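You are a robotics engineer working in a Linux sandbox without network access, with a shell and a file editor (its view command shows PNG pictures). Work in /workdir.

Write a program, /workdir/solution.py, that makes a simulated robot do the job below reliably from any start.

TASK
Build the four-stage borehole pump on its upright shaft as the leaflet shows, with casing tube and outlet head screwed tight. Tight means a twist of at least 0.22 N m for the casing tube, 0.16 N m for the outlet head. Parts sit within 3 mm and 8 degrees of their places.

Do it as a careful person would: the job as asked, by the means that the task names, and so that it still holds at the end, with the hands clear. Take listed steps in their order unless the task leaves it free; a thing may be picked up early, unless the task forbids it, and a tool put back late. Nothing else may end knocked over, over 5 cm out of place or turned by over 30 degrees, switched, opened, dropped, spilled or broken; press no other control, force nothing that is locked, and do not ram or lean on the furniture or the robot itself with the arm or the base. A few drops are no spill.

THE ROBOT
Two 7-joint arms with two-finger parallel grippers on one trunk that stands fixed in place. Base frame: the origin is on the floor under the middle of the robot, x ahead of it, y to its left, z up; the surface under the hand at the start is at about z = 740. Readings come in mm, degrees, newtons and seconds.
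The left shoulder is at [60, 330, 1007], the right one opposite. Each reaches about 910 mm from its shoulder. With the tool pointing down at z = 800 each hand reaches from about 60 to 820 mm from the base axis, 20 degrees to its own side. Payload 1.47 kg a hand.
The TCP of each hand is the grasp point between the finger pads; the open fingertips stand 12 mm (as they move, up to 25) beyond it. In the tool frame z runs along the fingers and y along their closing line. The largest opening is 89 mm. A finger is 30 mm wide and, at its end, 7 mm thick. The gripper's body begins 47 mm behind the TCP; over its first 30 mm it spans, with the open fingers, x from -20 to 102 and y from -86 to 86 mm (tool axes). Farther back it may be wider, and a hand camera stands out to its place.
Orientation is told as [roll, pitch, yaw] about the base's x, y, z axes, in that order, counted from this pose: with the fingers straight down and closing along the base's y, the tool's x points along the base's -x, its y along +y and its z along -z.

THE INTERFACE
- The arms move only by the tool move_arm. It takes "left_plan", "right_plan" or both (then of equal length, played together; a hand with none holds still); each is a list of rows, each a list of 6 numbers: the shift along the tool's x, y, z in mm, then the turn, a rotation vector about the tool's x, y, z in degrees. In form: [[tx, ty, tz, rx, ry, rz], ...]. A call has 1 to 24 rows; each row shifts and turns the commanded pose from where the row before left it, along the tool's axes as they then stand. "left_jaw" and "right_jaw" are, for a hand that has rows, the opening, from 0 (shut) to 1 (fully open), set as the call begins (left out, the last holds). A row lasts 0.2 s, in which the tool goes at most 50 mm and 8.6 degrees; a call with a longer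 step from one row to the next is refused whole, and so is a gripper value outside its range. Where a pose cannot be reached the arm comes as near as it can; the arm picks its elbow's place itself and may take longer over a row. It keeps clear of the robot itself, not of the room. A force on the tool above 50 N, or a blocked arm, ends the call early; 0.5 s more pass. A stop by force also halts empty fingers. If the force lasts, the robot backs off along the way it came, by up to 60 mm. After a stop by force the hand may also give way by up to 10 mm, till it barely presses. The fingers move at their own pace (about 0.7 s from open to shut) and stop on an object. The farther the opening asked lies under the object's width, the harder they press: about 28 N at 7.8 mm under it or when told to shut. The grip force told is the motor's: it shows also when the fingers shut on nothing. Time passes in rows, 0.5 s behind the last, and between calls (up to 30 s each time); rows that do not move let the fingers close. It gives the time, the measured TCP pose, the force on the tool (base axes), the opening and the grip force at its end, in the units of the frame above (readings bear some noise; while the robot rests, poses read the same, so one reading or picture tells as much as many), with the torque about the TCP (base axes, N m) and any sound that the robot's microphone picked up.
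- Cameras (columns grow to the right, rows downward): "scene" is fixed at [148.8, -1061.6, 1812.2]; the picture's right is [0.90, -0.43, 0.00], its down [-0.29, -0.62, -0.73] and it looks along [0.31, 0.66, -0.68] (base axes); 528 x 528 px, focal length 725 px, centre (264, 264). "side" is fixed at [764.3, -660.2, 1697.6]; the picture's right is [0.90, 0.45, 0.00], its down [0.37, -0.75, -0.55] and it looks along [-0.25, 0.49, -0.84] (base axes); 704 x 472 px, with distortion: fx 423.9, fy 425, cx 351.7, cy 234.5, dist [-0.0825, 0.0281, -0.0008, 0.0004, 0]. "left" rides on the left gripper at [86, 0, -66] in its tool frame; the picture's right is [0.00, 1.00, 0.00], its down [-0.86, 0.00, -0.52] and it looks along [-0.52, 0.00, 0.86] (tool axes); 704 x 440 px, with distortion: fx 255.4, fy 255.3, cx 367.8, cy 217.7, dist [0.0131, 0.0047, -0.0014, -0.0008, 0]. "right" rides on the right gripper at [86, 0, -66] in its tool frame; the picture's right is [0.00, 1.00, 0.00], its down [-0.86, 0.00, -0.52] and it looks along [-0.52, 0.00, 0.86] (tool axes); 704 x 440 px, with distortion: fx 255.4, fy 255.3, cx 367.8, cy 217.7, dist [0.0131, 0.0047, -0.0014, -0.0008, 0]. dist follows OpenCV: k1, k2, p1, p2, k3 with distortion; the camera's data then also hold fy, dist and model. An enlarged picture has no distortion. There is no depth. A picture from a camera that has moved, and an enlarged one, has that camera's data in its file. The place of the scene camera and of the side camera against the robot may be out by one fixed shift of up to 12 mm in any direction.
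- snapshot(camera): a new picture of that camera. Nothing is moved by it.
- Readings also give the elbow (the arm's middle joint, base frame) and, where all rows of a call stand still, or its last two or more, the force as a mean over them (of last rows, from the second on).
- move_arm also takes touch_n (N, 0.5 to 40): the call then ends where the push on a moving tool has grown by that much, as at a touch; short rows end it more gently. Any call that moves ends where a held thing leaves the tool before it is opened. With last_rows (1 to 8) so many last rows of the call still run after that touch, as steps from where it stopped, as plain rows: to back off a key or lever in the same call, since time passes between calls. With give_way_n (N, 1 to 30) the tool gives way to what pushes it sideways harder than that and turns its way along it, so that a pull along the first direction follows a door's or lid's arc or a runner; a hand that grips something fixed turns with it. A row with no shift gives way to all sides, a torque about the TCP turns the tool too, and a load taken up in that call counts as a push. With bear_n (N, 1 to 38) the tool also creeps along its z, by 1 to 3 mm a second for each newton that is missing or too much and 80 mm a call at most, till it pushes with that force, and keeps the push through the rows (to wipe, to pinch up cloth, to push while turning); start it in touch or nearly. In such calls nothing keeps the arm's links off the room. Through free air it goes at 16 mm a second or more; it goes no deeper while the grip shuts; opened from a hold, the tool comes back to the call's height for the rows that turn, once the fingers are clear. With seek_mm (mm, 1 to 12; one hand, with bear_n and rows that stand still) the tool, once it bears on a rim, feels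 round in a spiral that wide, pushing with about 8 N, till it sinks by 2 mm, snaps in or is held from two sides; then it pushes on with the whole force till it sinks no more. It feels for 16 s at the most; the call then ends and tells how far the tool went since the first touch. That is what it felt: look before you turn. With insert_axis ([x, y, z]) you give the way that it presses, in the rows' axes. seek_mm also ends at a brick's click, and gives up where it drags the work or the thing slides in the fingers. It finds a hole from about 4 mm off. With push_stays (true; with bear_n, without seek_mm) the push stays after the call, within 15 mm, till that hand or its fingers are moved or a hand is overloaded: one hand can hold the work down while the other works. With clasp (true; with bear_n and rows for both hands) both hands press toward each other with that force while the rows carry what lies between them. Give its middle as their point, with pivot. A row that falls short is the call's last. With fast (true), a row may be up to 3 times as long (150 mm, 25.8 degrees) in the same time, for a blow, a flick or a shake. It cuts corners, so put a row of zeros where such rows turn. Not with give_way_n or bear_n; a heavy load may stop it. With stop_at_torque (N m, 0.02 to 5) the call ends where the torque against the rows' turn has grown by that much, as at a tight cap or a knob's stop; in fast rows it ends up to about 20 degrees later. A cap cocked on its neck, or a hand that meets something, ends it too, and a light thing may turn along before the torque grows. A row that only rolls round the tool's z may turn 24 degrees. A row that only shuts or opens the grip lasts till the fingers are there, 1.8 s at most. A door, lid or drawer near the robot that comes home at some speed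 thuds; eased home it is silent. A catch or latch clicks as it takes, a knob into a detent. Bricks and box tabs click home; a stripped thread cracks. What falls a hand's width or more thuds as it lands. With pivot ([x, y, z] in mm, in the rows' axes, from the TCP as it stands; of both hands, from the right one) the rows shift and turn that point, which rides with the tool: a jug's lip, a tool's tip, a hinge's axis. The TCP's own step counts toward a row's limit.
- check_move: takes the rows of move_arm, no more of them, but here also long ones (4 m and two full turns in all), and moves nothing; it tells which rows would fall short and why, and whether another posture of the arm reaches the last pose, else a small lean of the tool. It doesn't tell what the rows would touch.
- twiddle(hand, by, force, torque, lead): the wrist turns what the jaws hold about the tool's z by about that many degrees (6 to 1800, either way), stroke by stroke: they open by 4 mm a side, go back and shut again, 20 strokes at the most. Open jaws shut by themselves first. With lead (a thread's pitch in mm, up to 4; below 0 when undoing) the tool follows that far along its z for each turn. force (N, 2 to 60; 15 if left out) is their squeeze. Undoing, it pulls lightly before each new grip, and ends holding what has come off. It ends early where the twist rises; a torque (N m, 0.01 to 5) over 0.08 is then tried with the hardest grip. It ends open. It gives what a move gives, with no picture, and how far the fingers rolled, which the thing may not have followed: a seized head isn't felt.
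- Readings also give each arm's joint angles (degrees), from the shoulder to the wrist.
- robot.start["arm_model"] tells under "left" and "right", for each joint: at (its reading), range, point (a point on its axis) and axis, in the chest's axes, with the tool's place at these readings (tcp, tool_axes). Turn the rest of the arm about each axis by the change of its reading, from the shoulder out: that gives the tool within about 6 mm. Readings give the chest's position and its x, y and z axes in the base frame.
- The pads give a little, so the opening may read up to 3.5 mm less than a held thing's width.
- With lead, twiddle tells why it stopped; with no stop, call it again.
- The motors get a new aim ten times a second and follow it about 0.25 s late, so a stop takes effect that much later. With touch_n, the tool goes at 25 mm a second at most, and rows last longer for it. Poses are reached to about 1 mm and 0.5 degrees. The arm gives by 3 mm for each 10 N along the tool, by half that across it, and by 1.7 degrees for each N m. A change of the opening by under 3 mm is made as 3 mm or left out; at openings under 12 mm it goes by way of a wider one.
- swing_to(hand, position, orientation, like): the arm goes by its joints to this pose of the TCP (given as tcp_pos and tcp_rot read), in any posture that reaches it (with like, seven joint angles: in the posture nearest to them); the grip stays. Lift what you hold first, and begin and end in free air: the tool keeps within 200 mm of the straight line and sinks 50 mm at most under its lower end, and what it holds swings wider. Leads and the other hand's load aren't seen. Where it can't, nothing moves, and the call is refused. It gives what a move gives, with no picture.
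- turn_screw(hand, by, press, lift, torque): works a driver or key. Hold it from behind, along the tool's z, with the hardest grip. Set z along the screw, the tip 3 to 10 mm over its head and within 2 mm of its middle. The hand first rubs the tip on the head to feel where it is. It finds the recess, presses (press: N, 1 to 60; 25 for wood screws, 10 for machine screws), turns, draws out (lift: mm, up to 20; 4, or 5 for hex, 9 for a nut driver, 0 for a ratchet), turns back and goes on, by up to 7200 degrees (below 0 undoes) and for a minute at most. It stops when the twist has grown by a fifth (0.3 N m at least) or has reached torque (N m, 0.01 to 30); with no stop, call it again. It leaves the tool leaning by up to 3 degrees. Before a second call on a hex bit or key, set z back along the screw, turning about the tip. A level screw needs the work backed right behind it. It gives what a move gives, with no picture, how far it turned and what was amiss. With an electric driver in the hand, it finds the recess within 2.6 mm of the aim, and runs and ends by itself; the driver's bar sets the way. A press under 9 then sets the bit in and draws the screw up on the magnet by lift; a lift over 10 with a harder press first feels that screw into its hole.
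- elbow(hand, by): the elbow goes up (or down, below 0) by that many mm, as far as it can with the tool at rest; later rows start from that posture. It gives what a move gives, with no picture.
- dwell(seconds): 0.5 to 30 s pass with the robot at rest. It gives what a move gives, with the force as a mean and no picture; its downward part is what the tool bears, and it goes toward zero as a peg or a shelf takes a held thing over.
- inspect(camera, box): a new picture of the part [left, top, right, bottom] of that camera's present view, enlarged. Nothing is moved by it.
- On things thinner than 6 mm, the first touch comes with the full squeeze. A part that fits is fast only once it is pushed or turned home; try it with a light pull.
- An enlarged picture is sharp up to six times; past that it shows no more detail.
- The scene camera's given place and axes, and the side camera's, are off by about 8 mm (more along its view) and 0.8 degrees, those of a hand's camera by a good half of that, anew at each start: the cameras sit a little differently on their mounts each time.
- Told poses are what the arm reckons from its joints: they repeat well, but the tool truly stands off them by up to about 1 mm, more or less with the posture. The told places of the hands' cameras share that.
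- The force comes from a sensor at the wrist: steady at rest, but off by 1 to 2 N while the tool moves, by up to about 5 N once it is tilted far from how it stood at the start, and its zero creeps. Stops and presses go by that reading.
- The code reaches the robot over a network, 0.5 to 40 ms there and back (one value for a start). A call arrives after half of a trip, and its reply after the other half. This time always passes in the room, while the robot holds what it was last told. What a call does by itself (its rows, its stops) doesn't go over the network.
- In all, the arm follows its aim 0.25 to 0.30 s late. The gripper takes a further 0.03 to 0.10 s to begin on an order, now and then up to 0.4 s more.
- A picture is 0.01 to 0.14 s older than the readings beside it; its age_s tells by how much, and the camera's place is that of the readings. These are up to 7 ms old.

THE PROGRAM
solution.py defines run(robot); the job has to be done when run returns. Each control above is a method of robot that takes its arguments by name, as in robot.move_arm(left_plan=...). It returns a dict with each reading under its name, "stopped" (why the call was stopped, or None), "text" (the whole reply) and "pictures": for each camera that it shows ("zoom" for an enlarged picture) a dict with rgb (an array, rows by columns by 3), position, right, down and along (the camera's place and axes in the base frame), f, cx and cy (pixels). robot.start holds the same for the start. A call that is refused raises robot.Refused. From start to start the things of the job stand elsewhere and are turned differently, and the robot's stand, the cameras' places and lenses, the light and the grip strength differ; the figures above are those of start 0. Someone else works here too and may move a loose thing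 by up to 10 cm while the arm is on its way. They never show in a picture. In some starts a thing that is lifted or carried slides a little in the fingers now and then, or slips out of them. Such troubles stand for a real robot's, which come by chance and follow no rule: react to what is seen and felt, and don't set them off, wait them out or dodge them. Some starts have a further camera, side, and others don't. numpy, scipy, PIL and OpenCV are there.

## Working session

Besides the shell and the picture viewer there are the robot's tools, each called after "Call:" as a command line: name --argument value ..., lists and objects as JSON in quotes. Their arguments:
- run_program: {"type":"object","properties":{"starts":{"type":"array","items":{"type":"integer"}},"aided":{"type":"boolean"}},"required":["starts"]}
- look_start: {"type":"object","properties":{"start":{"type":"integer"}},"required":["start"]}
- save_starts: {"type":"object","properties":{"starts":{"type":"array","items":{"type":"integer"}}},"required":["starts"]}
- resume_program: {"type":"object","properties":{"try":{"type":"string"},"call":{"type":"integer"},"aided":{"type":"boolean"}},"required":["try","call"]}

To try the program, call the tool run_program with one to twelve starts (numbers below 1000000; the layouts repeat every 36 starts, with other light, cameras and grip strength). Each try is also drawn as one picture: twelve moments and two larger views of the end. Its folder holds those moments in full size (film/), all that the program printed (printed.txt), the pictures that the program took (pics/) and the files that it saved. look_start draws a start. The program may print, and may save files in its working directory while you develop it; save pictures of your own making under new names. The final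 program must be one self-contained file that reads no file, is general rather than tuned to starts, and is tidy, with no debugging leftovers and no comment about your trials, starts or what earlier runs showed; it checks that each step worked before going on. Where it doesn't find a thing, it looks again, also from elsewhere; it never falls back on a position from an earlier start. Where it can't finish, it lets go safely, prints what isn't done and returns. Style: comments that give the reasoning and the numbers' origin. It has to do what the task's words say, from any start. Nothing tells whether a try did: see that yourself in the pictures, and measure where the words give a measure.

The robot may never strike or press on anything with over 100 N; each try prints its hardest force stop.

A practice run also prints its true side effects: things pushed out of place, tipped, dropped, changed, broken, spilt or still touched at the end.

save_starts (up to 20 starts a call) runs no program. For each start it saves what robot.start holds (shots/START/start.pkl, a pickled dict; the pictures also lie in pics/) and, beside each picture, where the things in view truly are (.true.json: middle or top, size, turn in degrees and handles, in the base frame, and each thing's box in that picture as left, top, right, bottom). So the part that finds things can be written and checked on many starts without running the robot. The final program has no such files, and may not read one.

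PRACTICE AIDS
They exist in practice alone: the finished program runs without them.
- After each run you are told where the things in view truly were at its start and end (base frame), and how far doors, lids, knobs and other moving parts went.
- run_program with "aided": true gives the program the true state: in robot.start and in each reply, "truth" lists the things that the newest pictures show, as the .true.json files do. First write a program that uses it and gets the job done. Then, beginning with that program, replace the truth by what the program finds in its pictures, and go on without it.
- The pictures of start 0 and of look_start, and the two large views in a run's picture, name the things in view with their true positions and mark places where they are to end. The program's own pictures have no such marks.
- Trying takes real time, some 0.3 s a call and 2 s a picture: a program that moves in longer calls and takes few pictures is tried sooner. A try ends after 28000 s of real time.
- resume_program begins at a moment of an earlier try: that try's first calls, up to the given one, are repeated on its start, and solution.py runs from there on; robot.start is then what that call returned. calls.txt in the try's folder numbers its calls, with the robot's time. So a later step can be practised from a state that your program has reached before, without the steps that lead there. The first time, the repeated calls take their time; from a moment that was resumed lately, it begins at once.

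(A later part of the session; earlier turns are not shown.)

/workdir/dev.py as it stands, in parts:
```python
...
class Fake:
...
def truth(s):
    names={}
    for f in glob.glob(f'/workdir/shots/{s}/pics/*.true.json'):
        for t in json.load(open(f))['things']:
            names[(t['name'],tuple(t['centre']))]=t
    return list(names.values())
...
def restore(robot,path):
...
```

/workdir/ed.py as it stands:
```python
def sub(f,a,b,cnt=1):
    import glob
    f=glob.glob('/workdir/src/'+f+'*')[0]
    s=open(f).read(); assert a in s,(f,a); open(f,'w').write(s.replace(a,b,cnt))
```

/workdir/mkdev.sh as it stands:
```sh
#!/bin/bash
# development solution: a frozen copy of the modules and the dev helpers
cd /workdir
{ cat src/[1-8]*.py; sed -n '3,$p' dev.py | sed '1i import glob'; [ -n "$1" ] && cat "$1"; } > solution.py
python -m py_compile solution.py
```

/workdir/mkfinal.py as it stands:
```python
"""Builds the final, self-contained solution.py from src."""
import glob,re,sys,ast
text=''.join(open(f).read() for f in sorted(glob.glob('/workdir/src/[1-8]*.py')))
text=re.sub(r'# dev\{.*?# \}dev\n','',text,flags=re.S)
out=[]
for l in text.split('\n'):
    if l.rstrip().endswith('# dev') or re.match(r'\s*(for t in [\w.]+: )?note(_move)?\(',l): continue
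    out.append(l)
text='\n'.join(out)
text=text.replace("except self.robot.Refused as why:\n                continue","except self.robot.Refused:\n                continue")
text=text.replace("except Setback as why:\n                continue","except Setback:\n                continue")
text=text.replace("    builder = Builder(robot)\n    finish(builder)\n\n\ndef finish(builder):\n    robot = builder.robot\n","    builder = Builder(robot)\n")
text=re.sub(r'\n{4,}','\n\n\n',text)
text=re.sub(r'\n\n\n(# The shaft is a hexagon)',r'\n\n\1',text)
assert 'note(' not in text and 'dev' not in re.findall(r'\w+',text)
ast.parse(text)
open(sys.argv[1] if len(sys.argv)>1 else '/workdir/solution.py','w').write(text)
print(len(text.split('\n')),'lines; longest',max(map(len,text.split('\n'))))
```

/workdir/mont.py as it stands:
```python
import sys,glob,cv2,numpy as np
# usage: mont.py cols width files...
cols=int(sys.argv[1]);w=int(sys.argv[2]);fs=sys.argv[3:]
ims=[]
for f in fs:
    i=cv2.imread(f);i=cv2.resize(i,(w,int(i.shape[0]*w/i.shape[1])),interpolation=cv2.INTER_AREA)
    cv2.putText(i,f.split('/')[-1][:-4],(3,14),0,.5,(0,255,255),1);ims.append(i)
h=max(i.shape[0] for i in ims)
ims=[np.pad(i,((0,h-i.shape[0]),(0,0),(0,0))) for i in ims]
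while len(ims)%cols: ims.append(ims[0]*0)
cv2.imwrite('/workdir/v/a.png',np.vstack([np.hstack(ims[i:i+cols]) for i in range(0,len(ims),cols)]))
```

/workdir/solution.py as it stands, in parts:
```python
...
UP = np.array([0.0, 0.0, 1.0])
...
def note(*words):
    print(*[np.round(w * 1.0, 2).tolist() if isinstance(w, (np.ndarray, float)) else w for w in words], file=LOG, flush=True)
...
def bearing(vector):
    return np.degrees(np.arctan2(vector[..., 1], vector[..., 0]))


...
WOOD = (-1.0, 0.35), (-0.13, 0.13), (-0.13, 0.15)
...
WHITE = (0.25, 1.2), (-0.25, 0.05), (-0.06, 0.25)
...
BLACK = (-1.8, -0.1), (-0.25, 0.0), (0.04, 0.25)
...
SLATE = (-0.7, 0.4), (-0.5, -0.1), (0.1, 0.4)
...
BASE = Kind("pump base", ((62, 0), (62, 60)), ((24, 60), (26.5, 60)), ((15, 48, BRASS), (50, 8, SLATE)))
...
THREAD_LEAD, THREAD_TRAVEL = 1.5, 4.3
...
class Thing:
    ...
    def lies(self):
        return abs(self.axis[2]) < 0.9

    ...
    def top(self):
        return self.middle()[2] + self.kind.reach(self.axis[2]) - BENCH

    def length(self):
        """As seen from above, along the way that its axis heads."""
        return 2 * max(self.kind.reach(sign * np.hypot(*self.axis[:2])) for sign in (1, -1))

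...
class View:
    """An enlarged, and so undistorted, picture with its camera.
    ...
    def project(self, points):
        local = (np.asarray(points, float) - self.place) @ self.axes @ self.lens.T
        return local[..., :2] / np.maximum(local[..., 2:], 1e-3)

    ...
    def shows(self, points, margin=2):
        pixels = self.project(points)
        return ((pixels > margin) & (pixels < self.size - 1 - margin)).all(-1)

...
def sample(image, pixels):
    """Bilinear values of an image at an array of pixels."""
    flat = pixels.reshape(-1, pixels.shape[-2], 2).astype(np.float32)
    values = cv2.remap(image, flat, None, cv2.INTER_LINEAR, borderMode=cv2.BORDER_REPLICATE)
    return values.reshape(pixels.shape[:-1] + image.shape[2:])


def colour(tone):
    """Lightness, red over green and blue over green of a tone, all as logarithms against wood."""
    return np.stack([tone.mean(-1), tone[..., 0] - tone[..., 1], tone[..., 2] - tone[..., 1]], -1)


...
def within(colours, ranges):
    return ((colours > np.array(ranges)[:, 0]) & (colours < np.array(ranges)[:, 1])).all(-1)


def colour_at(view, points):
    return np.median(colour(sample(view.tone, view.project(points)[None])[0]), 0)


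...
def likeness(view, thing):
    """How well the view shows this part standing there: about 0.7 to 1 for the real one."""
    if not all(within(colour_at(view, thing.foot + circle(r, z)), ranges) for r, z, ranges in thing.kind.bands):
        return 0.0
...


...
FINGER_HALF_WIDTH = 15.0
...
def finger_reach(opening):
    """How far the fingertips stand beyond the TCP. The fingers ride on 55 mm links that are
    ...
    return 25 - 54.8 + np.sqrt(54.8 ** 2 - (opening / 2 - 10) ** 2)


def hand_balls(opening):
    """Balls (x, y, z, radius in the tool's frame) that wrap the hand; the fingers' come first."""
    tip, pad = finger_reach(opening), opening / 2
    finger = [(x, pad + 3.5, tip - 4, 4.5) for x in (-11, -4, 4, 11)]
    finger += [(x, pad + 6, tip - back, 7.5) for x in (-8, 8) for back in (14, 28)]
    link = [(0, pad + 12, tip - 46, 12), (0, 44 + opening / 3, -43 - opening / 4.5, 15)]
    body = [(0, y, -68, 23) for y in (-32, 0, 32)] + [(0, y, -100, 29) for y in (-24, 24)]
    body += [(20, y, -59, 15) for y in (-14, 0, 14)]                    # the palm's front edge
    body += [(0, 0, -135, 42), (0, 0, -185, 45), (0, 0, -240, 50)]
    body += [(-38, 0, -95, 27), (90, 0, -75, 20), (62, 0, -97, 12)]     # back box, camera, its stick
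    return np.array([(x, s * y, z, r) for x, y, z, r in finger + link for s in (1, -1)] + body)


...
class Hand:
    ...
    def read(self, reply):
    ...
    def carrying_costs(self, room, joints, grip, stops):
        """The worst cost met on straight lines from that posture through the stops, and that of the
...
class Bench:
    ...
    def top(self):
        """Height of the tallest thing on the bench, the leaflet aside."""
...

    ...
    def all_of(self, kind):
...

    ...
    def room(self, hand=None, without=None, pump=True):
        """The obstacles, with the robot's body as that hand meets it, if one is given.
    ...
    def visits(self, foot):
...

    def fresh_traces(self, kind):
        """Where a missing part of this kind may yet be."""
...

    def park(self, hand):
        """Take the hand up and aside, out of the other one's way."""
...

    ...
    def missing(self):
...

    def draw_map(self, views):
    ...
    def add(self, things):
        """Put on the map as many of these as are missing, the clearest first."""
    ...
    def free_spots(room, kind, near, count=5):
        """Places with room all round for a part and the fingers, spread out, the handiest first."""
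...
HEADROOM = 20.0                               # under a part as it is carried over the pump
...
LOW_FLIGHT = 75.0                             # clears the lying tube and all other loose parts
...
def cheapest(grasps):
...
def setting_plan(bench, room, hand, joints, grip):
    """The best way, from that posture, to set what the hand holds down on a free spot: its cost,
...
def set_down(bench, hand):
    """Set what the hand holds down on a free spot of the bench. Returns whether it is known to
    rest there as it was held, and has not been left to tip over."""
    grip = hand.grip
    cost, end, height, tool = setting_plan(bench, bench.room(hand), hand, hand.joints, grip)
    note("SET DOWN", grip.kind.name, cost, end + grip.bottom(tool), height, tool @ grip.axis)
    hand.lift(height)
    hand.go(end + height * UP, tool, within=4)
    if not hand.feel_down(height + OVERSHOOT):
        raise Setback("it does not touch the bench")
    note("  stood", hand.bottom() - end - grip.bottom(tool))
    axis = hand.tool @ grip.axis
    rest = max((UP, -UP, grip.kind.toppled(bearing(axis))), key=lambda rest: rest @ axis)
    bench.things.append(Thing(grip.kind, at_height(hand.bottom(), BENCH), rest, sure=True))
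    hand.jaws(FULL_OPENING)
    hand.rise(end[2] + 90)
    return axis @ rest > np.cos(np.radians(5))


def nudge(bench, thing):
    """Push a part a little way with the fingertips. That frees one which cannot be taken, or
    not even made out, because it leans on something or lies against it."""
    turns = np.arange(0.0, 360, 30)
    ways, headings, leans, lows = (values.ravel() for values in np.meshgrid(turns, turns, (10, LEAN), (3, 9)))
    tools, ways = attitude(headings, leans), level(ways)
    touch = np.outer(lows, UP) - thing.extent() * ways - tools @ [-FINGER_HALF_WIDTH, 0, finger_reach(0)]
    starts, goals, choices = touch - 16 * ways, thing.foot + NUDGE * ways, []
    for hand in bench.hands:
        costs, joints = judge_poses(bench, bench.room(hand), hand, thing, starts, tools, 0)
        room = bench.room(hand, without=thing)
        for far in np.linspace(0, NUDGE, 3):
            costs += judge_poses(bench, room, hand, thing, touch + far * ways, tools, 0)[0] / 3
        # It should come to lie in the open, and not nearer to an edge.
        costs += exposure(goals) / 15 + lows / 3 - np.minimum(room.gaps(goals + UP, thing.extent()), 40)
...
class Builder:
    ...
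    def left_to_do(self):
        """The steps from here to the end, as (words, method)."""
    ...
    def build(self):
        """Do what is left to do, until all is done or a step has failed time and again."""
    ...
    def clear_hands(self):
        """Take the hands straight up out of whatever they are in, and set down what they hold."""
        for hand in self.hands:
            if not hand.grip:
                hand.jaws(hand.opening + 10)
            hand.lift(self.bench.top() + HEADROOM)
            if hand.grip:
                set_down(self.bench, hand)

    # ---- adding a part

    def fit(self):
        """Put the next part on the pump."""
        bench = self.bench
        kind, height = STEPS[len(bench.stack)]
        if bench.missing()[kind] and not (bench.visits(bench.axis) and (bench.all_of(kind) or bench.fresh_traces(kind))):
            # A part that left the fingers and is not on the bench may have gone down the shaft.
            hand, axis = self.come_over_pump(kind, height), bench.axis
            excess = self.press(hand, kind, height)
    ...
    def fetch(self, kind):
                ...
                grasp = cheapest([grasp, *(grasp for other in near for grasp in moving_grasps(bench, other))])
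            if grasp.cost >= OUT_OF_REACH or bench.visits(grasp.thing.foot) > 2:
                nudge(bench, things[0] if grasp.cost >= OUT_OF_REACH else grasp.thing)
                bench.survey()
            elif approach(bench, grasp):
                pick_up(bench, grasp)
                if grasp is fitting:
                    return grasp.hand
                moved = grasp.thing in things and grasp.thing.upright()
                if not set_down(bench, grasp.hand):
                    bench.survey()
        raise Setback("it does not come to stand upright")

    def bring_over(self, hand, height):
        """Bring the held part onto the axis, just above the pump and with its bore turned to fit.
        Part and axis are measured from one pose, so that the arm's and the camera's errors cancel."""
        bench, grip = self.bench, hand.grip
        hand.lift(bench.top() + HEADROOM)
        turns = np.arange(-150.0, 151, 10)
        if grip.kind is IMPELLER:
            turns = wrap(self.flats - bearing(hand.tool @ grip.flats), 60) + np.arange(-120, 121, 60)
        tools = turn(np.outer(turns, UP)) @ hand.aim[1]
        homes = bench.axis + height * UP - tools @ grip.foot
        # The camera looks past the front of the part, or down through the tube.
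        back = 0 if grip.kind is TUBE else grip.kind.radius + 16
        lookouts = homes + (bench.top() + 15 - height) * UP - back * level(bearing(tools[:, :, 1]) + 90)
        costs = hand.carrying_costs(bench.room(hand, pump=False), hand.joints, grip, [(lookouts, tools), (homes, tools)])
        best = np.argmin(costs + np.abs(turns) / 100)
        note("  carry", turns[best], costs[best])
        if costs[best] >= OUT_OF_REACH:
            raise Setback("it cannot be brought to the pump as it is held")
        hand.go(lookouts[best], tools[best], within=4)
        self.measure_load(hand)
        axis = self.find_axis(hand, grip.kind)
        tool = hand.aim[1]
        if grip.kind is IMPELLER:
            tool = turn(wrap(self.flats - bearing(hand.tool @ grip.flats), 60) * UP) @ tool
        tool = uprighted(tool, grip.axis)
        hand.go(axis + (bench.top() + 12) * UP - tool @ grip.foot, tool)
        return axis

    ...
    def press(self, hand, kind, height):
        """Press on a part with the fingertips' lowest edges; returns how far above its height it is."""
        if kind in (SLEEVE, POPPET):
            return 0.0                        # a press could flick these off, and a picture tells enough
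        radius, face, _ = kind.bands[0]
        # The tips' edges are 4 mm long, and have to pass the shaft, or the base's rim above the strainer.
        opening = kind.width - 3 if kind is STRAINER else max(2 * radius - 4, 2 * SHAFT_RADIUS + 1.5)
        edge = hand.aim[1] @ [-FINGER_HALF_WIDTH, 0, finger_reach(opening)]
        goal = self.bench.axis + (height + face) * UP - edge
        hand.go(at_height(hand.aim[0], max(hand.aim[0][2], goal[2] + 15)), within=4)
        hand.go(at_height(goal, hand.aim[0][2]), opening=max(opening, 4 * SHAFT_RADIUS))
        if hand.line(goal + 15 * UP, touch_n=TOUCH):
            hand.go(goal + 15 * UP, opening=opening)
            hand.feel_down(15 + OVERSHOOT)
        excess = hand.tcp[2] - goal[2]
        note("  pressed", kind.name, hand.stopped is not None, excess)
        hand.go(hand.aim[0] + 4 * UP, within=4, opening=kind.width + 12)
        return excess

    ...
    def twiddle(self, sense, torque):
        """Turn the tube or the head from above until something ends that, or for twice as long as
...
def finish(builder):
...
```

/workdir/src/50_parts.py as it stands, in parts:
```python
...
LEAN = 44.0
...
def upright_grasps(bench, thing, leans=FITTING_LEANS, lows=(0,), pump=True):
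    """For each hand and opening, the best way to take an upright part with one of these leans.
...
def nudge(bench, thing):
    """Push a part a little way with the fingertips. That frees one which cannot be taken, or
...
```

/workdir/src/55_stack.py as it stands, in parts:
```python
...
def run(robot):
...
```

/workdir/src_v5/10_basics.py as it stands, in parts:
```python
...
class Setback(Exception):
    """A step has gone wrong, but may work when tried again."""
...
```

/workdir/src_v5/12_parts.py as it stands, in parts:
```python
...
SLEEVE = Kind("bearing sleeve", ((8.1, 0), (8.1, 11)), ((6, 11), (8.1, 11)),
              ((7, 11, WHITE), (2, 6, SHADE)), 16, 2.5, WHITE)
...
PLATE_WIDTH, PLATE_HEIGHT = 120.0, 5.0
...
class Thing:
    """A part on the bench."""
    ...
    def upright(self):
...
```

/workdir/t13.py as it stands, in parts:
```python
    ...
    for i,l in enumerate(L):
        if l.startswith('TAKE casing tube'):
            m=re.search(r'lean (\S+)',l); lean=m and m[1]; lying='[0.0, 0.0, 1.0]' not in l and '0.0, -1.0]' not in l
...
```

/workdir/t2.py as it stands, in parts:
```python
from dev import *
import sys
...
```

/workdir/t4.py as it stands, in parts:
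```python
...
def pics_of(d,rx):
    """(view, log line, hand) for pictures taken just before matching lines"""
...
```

```bash
cd /workdir; python - <<'E'
from ed import sub
sub('50','''    """Ways to take a part that is only to be set down again. The fingers may then lean less, and
    may stay above the pump's plate."""
    if thing.upright():
        return upright_grasps(bench, thing, (LEAN, 31, 20, 12, 4), (0, PLATE_HEIGHT + 1.5))
''','''    """Ways to take a part that is only to be set down again. The fingers may then lean less, or
    more to keep the camera off the pump, and may stay above the pump's plate."""
    if thing.upright():
        return upright_grasps(bench, thing, (62, 54, LEAN, 31, 20, 12, 4), (0, PLATE_HEIGHT + 1.5))
''')
sub('50','np.meshgrid(turns, turns, (10, LEAN), (3, 9))','np.meshgrid(turns, turns, (10, LEAN, 60), (3, 9))')
E
cat > t16.py <<'E'
from dev import *
import sys
LOG=sys.stdout
b=restore(Fake(13),'runs/062_start49/ck_14fi_*.pkl');B=b.bench
rest=[t for t in B.things if t.kind is not SLEEVE]
def come_above(*a): raise Setback('ok')
for foot in ([605.3,-27.4,745],B.axis+[43,0,5],B.axis+[43*.7,43*.7,5]):
    t=Thing(SLEEVE,np.array(foot));B.things=rest+[t]
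    t0=time.time()
    try: nudge(B,t)
    except Setback as e: print(e,time.time()-t0)
E
sed -i 's/^from dev import \*/exec(open("dev.py").read())/' t16.py; python t16.py
```

```text
NUDGE bearing sleeve [605.3, -27.4, 745.0] right [-0.5, -0.87, 0.0] [-0.43, 0.75, -0.5] 26.71
ok 2.3157944679260254
NUDGE bearing sleeve [609.29, -9.9, 745.0] right [-0.0, -1.0, 0.0] [-0.43, 0.75, -0.5] 44.94
ok 2.333164691925049
NUDGE bearing sleeve [596.39, 20.2, 745.0] left [-0.87, 0.5, 0.0] [-0.0, -0.87, -0.5] 352.2
it cannot be reached 2.323901891708374
```

```bash
cd /workdir; for d in runs/04[5-9]_* runs/05[1-48]_* runs/062_*; do [ -f $d/log.txt ] && echo "$d $(grep -m1 '^TAKE casing tube' $d/log.txt | sed 's/TAKE casing tube//' | cut -c1-110) $(grep -c 'upside down' $d/log.txt)"; done | grep heading; python - <<'E'
from dev import *
for s in range(20):
    try:
        for t in truth(s):
            if 'tube' in t['name']: print(s,t); break
    except Exception as e: print(s,e)
E
```

```text
runs/045_start12  [709.98, -341.68, 740.0] [-0.73, 0.68, 0.0] right heading -42.96 lean 30.0 75.5 5.13 0
runs/045_start2  [609.02, -305.02, 740.0] [-0.7, 0.71, 0.0] right heading -45.47 lean 40.0 75.5 3.4 1
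runs/045_start4  [636.8, -381.12, 740.0] [0.41, 0.91, 0.0] right heading 65.8 lean 30.0 75.5 1.92 0
runs/045_start9  [728.91, -251.38, 740.0] [1.0, 0.01, 0.0] right heading 0.8 lean 40.0 75.5 18.38 2
runs/049_start12  [480.2, 160.45, 740.0] [-0.0, -0.0, -1.0] right heading -30.0 lean 78.0 76 3.94 1
runs/051_start10  [601.26, -421.43, 740.0] [0.63, 0.77, 0.0] right heading 50.75 lean 30.0 76 2.14 0
runs/051_start5  [618.74, -350.32, 740.0] [-0.81, 0.58, 0.0] right heading -35.56 lean -22.0 76 5.49 1
runs/051_start6  [467.2, -468.1, 740.0] [-0.29, 0.96, 0.0] right heading -73.05 lean 30.0 76 3.76 1
runs/051_start8  [348.63, -265.07, 740.0] [1.0, -0.03, 0.0] left heading -1.81 lean 30.0 76 2.91 0
runs/053_start3  [583.75, -292.54, 740.0] [0.68, 0.73, 0.0] right heading 46.85 lean 40.0 76 14.09 0
runs/053_start7  [590.53, -324.26, 740.0] [0.84, 0.54, 0.0] right heading 32.47 lean -22.0 76 8.13 1
runs/054_start8  [73.67, 83.14, 740.0] [0.53, 0.85, 0.0] right heading 58.0 lean -22.0 76 6.93 1
runs/058_start0  [550.53, -446.71, 740.0] [0.57, 0.82, 0.0] right heading 55.28 lean 30.0 76 15.75 0
runs/058_start11  [441.36, -92.34, 740.0] [-0.48, 0.88, 0.0] left heading -61.1 lean -12.0 76 5.91 1
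runs/058_start12  [710.06, -341.83, 740.0] [-0.73, 0.68, 0.0] right heading -43.0 lean 0.0 76 7.83 0
runs/058_start14  [351.58, -334.15, 740.0] [-0.3, 0.95, 0.0] right heading 107.28 lean 40.0 76 10.55 0
runs/058_start16  [598.83, -310.1, 740.0] [0.16, 0.99, 0.0] right heading 81.06 lean 30.0 76 5.18 0
runs/058_start18  [622.75, -525.93, 740.0] [0.83, 0.55, 0.0] right heading 33.62 lean 30.0 76 9.09 0
runs/058_start19  [463.06, -483.44, 740.0] [0.97, 0.23, 0.0] right heading 13.47 lean -22.0 76 11.32 0
runs/062_start37  [551.68, -369.32, 740.0] [0.05, 1.0, 0.0] right heading 267.18 lean 30.0 76 21.85 0
runs/062_start38  [611.07, -304.01, 740.0] [-0.7, 0.71, 0.0] right heading -45.42 lean 40.0 76 19.77 1
runs/062_start40  [635.51, -382.89, 740.0] [0.41, 0.91, 0.0] right heading 65.71 lean 30.0 76 5.15 1
runs/062_start45  [728.32, -251.95, 740.0] [1.0, 0.01, 0.0] right heading 0.75 lean 40.0 76 31.6 0
runs/062_start46  [601.62, -420.76, 740.0] [0.63, 0.77, 0.0] right heading 50.71 lean 30.0 76 7.02 0
```

```bash
cd /workdir; cat > t17.py <<'E'
from t4 import *
P=pics_of('runs/058_start11','^  rim')+pics_of('runs/051_start6','^  rim')
for p in P: print(p[0],p[2])
subprocess.run(['python','mont.py','2','660']+[p[0] for p in P][:4])
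E
python t17.py
```

```text
runs/058_start11/pics/507_zoom.png rim [0.2, 0.2, 0.0] 0.8
runs/058_start11/pics/604_zoom.png rim [0.4, -0.15, 0.0] 0.8
runs/051_start6/pics/509_zoom.png rim [-0.59, -0.25, 0.0] 0.79
runs/051_start6/pics/611_zoom.png rim [0.0, 0.54, 0.0] 0.79
```

View /workdir/v/a.png

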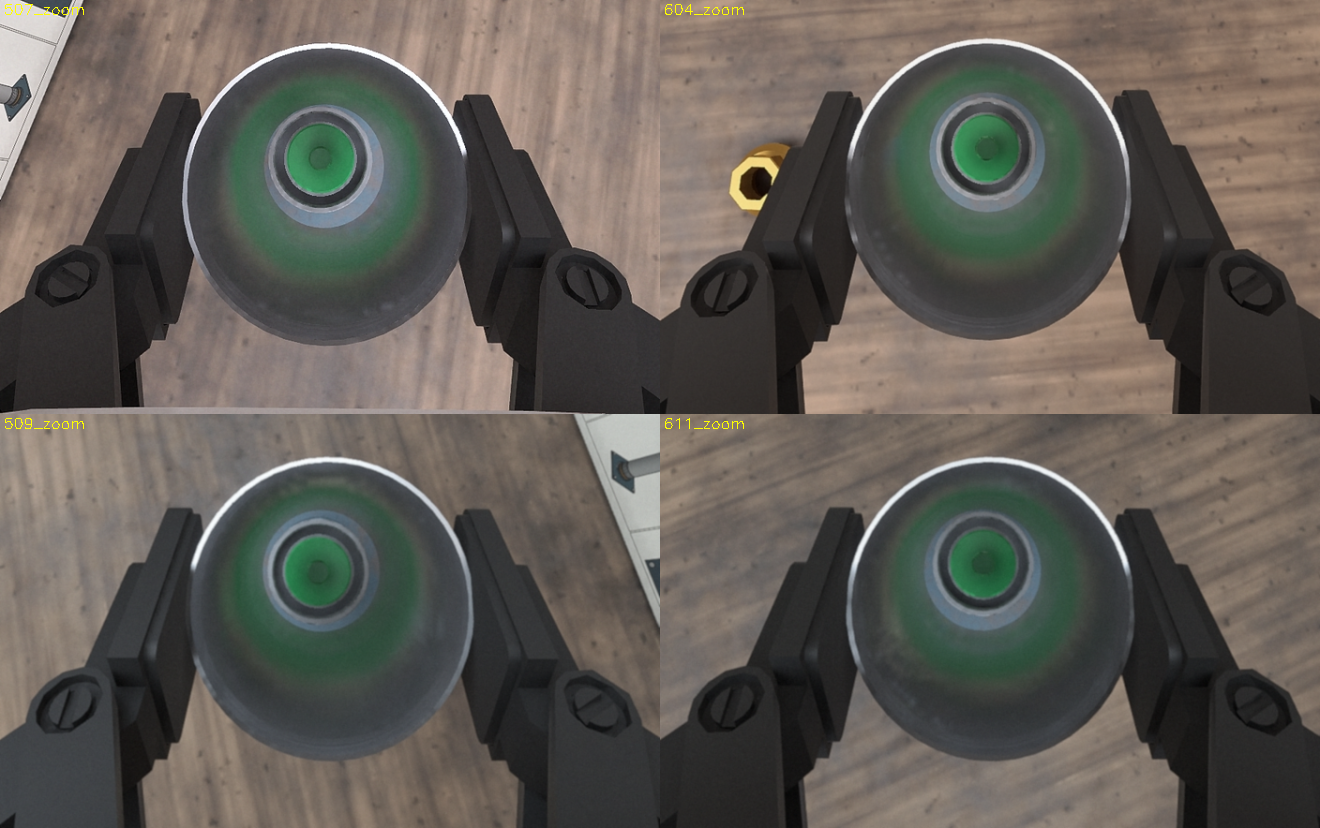

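```bash
cd /workdir; python - <<'E'
from ed import sub
sub('10','''that it should have. The casing tube is first stood on end. Tube and head are screwed down from
above to a torque. After any setback the hands are cleared, the bench is mapped anew and the step
is tried again.
''','''that it should have. The casing tube is first stood on end. Tube and head are screwed down from
above to a torque. The tube's ends look alike, but only one takes the head; if the head finds no
thread, the tube is taken off and turned over.

After any setback the hands are cleared, the bench is mapped anew and the step is tried again. A
part that has fallen over is stood up first, and one that has not gone home is taken off again.
''')
E
python mkfinal.py; python - <<'E'
import ast,re,collections
s=open('/workdir/solution.py').read();t=ast.parse(s)
names=collections.Counter(re.findall(r'[A-Za-z_]\w*',re.sub(r'#.*','',s)))
defs=set()
for n in ast.walk(t):
    if isinstance(n,(ast.FunctionDef,ast.ClassDef)): defs.add(n.name)
    if isinstance(n,ast.Name) and isinstance(n.ctx,ast.Store): defs.add(n.id)
    if isinstance(n,ast.Attribute) and isinstance(n.ctx,ast.Store): defs.add(n.attr)
    if isinstance(n,ast.alias): defs.add(n.name)
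    if isinstance(n,ast.arg): defs.add(n.arg)
print([d for d in defs if names[d]<2])
# unused locals
for f in ast.walk(t):
    if isinstance(f,ast.FunctionDef):
        st={n.id for n in ast.walk(f) if isinstance(n,ast.Name) and isinstance(n.ctx,ast.Store)}|{a.arg for a in f.args.args}|{h.name for h in ast.walk(f) if isinstance(h,ast.ExceptHandler) and h.name}
        ld={n.id for n in ast.walk(f) if isinstance(n,ast.Name) and isinstance(n.ctx,ast.Load)}
        u=st-ld-{'_','self'}
        if u: print(f.name,u)
print([(i+1,len(l)) for i,l in enumerate(s.split('\n')) if len(l)>120])
print([(i+1,l) for i,l in enumerate(s.split('\n')) if 'print' in l])
E
sed -n 1,45p solution.py; tail -25 solution.py
```

```text
1774 lines; longest 128
['numpy']
set_down {'cost'}
outline {'view'}
[(429, 127), (500, 128), (525, 124), (554, 123), (918, 124), (1068, 125), (1080, 125), (1122, 122), (1256, 128), (1315, 128), (1512, 121), (1552, 126), (1586, 121), (1726, 121)]
[(545, '    # The margin along the foot bears no print, and so shows the whole width.'), (1494, '                print(f"{words}: {why}")'), (1537, '        print(why.capitalize())'), (1767, '    print("Not done: " + ", ".join(left) if left else "The pump is built; casing tube and outlet head are tight.")'), (1773, '        print("The hands could not be taken aside:", why)')]
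"""Builds the four-stage borehole pump.

The hands' cameras are calibrated on the grain of the bench, which is then mapped. Each part is
picked up with leaning fingers, so that the hand's camera looks straight down on it; the part and
the shaft are measured from one pose, and the part is taken down till it touches at the height
that it should have. The casing tube is first stood on end. Tube and head are screwed down from
above to a torque. The tube's ends look alike, but only one takes the head; if the head finds no
thread, the tube is taken off and turned over.

After any setback the hands are cleared, the bench is mapped anew and the step is tried again. A
part that has fallen over is stood up first, and one that has not gone home is taken off again.

Lengths are in mm and angles in degrees; places are in the robot's base frame.
"""
import itertools
from collections import Counter
from dataclasses import dataclass, field, replace
from functools import cached_property

import cv2
import numpy as np
from scipy.ndimage import maximum_filter
from scipy.optimize import least_squares
from scipy.spatial.distance import cdist
from scipy.spatial.transform import Rotation

BENCH = 740.0       # height of the bench top, from the task
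UP = np.array([0.0, 0.0, 1.0])


class Setback(Exception):
    """A step has gone wrong, but may work when tried again."""


# ------------------------------------------------------------------ geometry

def unit(vector):
    return vector / np.linalg.norm(vector, axis=-1, keepdims=True)


def wrap(angle, period=360.0):
    return (angle + period / 2) % period - period / 2


def level(heading):
        bench.stack.pop()
        self.unwanted, self.undone, self.loose = self.unwanted - 1, self.undone + 1, False
        upward, foot = UP @ hand.tool, (bench.axis + height * UP - hand.tcp) @ hand.tool
        # The tube's ends look alike, but only one takes the head: it goes back on the other way up.
        foot, axis = (foot + kind.height * upward, -upward) if kind is TUBE else (foot, upward)
        hand.take(Grip(kind, kind.width, foot, axis, upward))
        bench.lifted = [Thing(kind, bench.axis, hand.tool @ hand.grip.axis, sure=True)]
        # Slowly, so that nothing under it is dragged along.
        if not hand.line(hand.aim[0] + (bench.top() + 5 - height) * UP, touch_n=2 * TOUCH):
            hand.jaws(hand.opening + 10)
            raise Setback("it does not come off")
        self.clear_hands()


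def run(robot):
    builder = Builder(robot)
    builder.build()
    left = [words for words, _ in builder.left_to_do()]
    print("Not done: " + ", ".join(left) if left else "The pump is built; casing tube and outlet head are tight.")
    try:
        builder.clear_hands()
        for hand in builder.hands:
            builder.bench.park(hand)
    except (Setback, robot.Refused) as why:
        print("The hands could not be taken aside:", why)
```

```bash
cd /workdir; awk 'length>120 {print FILENAME":"FNR": "$0}' src/*.py | grep -v "note(\|note_move(\|# dev"
```

```text
src/10_basics.py:38:     print(*[np.round(w * 1.0, 2).tolist() if isinstance(w, (np.ndarray, float)) else w for w in words], file=LOG, flush=True)
src/17_fit.py:77:     arcs = [(*corner, share, 1) for corner in kind.profile[:-1 if face_up else None] for share in np.linspace(-0.95, 0.95, 16)]
src/18_find.py:55:                 if (kind is BASE or any(within(ground, tone) for tone in (WOOD, SLATE, BLACK))) and likeness(view, thing) > 0.5:
src/18_find.py:80:         mask = cv2.morphologyEx(mask, operation, cv2.getStructuringElement(cv2.MORPH_ELLIPSE, (int(size / 4) * 2 + 1,) * 2))
src/18_find.py:110:     white = sum(within(colour(sample(view.tone, view.project(ring)[None])[0]), WHITE) * view.shows(ring) for view in views)
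src/30_hand.py:196:             steps = 1 + int(max(np.linalg.norm(next_tcp - tcp, axis=1).max() / 60, np.linalg.norm(spin, axis=1).max() / 15))
src/40_bench.py:60:             shape = (0, thing.length(), 2 * thing.kind.radius, bearing(thing.axis)) if thing.lies() else (thing.kind.radius,)
src/40_bench.py:72:         return sum(8.0 * (np.linalg.norm(wrists - wrist, axis=-1) < 90) for other, wrist in self.tried if other == hand.name)
src/40_bench.py:115:                 self.draw_map([View(picture, hand.mount, hand.wood) for hand in self.hands for picture in pictures[hand]])
src/50_parts.py:77:     offsets = np.outer(lows, UP) - behind[:, None] * level(headings) - tools @ [-FINGER_HALF_WIDTH, 0, finger_reach(kind.width)]
src/50_parts.py:136:     ways = itertools.product(bench.free_spots(room, grip.kind, tcp), (LOW_FLIGHT, bench.top() + HEADROOM), range(-120, 121, 30))
src/55_stack.py:72:         if bench.missing()[kind] and not (bench.visits(bench.axis) and (bench.all_of(kind) or bench.fresh_traces(kind))):
src/55_stack.py:113:             grasp = fitting = cheapest(grasp for thing in things if thing.upright() for grasp in upright_grasps(bench, thing))
src/55_stack.py:147:         costs = hand.carrying_costs(bench.room(hand, pump=False), hand.joints, grip, [(lookouts, tools), (homes, tools)])
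src/55_stack.py:295:             reply = self.robot.twiddle(hand=hand.name, by=sense * 720, force=20, torque=torque, lead=sense * THREAD_LEAD)
```

```bash
cd /workdir; python - <<'E'
from ed import sub
sub('17','''    arcs = [(*corner, share, 1) for corner in kind.profile[:-1 if face_up else None] for share in np.linspace(-0.95, 0.95, 16)]
''','''    corners = kind.profile[:-1] if face_up else kind.profile
    arcs = [(*corner, share, 1) for corner in corners for share in np.linspace(-0.95, 0.95, 16)]
''')
sub('18','''                if (kind is BASE or any(within(ground, tone) for tone in (WOOD, SLATE, BLACK))) and likeness(view, thing) > 0.5:
''','''                real = kind is BASE or any(within(ground, tone) for tone in (WOOD, SLATE, BLACK))
                if real and likeness(view, thing) > 0.5:
''')
sub('18','''        mask = cv2.morphologyEx(mask, operation, cv2.getStructuringElement(cv2.MORPH_ELLIPSE, (int(size / 4) * 2 + 1,) * 2))
''','''        disc = cv2.getStructuringElement(cv2.MORPH_ELLIPSE, (int(size / 4) * 2 + 1,) * 2)
        mask = cv2.morphologyEx(mask, operation, disc)
''')
sub('18','''    white = sum(within(colour(sample(view.tone, view.project(ring)[None])[0]), WHITE) * view.shows(ring) for view in views)
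''','''    white = sum(within(colours_at(view, ring), WHITE) * view.shows(ring) for view in views)
''')
sub('18','''def colour_at(view, points):
    return np.median(colour(sample(view.tone, view.project(points)[None])[0]), 0)
''','''def colours_at(view, points):
    return colour(sample(view.tone, view.project(points)[None])[0])


def colour_at(view, points):
    return np.median(colours_at(view, points), 0)
''')
sub('30','''            steps = 1 + int(max(np.linalg.norm(next_tcp - tcp, axis=1).max() / 60, np.linalg.norm(spin, axis=1).max() / 15))
''','''            steps = 1 + int(np.linalg.norm([(next_tcp - tcp) / 60, spin / 15], axis=-1).max())
''')
sub('40','''            shape = (0, thing.length(), 2 * thing.kind.radius, bearing(thing.axis)) if thing.lies() else (thing.kind.radius,)
''','''            radius = thing.kind.radius
            shape = (0, thing.length(), 2 * radius, bearing(thing.axis)) if thing.lies() else (radius,)
''')
sub('40','''        return sum(8.0 * (np.linalg.norm(wrists - wrist, axis=-1) < 90) for other, wrist in self.tried if other == hand.name)
''','''        return sum(8.0 * (np.linalg.norm(wrists - wrist, axis=-1) < 90)
                   for name, wrist in self.tried if name == hand.name)
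''')
sub('40','''                self.draw_map([View(picture, hand.mount, hand.wood) for hand in self.hands for picture in pictures[hand]])
''','''                self.draw_map([View(picture, hand.mount, hand.wood)
                               for hand in self.hands for picture in pictures[hand]])
''')
sub('25','''def hand_balls(opening):''','''def finger_edge(opening):
    """The point between the fingertips' corners that are lowest when the fingers lean."""
    return np.array([-FINGER_HALF_WIDTH, 0, finger_reach(opening)])


def hand_balls(opening):''')
sub('50','tools @ [-FINGER_HALF_WIDTH, 0, finger_reach(kind.width)]','tools @ finger_edge(kind.width)')
sub('50','tools @ [-FINGER_HALF_WIDTH, 0, finger_reach(0)]','tools @ finger_edge(0)')
sub('55','''        edge = hand.aim[1] @ [-FINGER_HALF_WIDTH, 0, finger_reach(opening)]
        goal = self.bench.axis + (height + face) * UP - edge
''','''        goal = self.bench.axis + (height + face) * UP - hand.aim[1] @ finger_edge(opening)
''')
sub('55','''        tool = hand.aim[1]
        tcp = bench.axis + (height + kind.low) * UP - tool @ [-FINGER_HALF_WIDTH, 0, finger_reach(kind.width)]
''','''        tcp = bench.axis + (height + kind.low) * UP - hand.aim[1] @ finger_edge(kind.width)
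''')
sub('50','''    ways = itertools.product(bench.free_spots(room, grip.kind, tcp), (LOW_FLIGHT, bench.top() + HEADROOM), range(-120, 121, 30))
''','''    ways = itertools.product(bench.free_spots(room, grip.kind, tcp), (LOW_FLIGHT, bench.top() + HEADROOM),
                             range(-120, 121, 30))
''')
sub('50','''    cost, end, height, tool = setting_plan(bench, bench.room(hand), hand, hand.joints, grip)
    note("SET DOWN", grip.kind.name, cost, end''','''    _, end, height, tool = setting_plan(bench, bench.room(hand), hand, hand.joints, grip)
    note("SET DOWN", grip.kind.name, _, end''')
sub('55','''        if bench.missing()[kind] and not (bench.visits(bench.axis) and (bench.all_of(kind) or bench.fresh_traces(kind))):
            # A part that left the fingers and is not on the bench may have gone down the shaft.
''','''        # A part that left the fingers and is not on the bench may have gone down the shaft. Once that
        # has been looked into, another of its kind is taken, or a trace of it is followed up.
        otherwise = bench.visits(bench.axis) and (bench.all_of(kind) or bench.fresh_traces(kind))
        if bench.missing()[kind] and not otherwise:
''')
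sub('55','''            grasp = fitting = cheapest(grasp for thing in things if thing.upright() for grasp in upright_grasps(bench, thing))
''','''            upright = [thing for thing in things if thing.upright()]
            grasp = fitting = cheapest(grasp for thing in upright for grasp in upright_grasps(bench, thing))
''')
sub('55','''                moved = grasp.thing in things and grasp.thing.upright()
''','''                moved = grasp.thing in upright
''')
sub('55','''        costs = hand.carrying_costs(bench.room(hand, pump=False), hand.joints, grip, [(lookouts, tools), (homes, tools)])
''','''        stops = (lookouts, tools), (homes, tools)
        costs = hand.carrying_costs(bench.room(hand, pump=False), hand.joints, grip, stops)
''')
sub('55','''            reply = self.robot.twiddle(hand=hand.name, by=sense * 720, force=20, torque=torque, lead=sense * THREAD_LEAD)
''','''            reply = self.robot.twiddle(hand=hand.name, by=sense * 720, force=20, torque=torque,
                                       lead=sense * THREAD_LEAD)
''')
sub('55','''def finish(builder):
    robot = builder.robot
    builder.build()
    left = [words for words, _ in builder.left_to_do()]
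    print("Not done: " + ", ".join(left) if left else "The pump is built; casing tube and outlet head are tight.")
    try:
        builder.clear_hands()
        for hand in builder.hands:
            builder.bench.park(hand)
    except (Setback, robot.Refused) as why:
        print("The hands could not be taken aside:", why)
''','''def finish(builder):
    builder.build()
    builder.withdraw()
    left = [words for words, _ in builder.left_to_do()]
    print("Not done: " + ", ".join(left) if left else "The pump is built; casing tube and outlet head are tight.")
''')
sub('55','''    # ---- adding a part
''','''    def withdraw(self):
        """Leave the hands empty and clear of the work."""
        for _ in range(3):
            try:
                self.clear_hands()
                for hand in self.hands:
                    self.bench.park(hand)
                return
            except (Setback, self.robot.Refused) as why:
                print(f"take the hands aside: {why}")

    # ---- adding a part
''')
E
python - <<'E'
s=open('/workdir/mkfinal.py').read()
s=s.replace('def finish(builder):\\n    robot = builder.robot\\n','def finish(builder):\\n')
open('/workdir/mkfinal.py','w').write(s)
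E
python mkfinal.py; tail -12 solution.py; python -c "
import solution"; grep -n "FINGER_HALF_WIDTH" solution.py
```

```text
1799 lines; longest 120
        if not hand.line(hand.aim[0] + (bench.top() + 5 - height) * UP, touch_n=2 * TOUCH):
            hand.jaws(hand.opening + 10)
            raise Setback("it does not come off")
        self.clear_hands()


def run(robot):
    builder = Builder(robot)
    builder.build()
    builder.withdraw()
    left = [words for words, _ in builder.left_to_do()]
    print("Not done: " + ", ".join(left) if left else "The pump is built; casing tube and outlet head are tight.")
676:FINGER_HALF_WIDTH = 15.0
688:    return np.array([-FINGER_HALF_WIDTH, 0, finger_reach(opening)])
1001:        middle, tips = self.pixels(self.tcp + self.tool @ [FINGER_HALF_WIDTH, 0, finger_reach(self.opening)])
```

```bash
cd /workdir; cp solution.py final_v5.py; ./mkdev.sh
```

```text
(no output)
```

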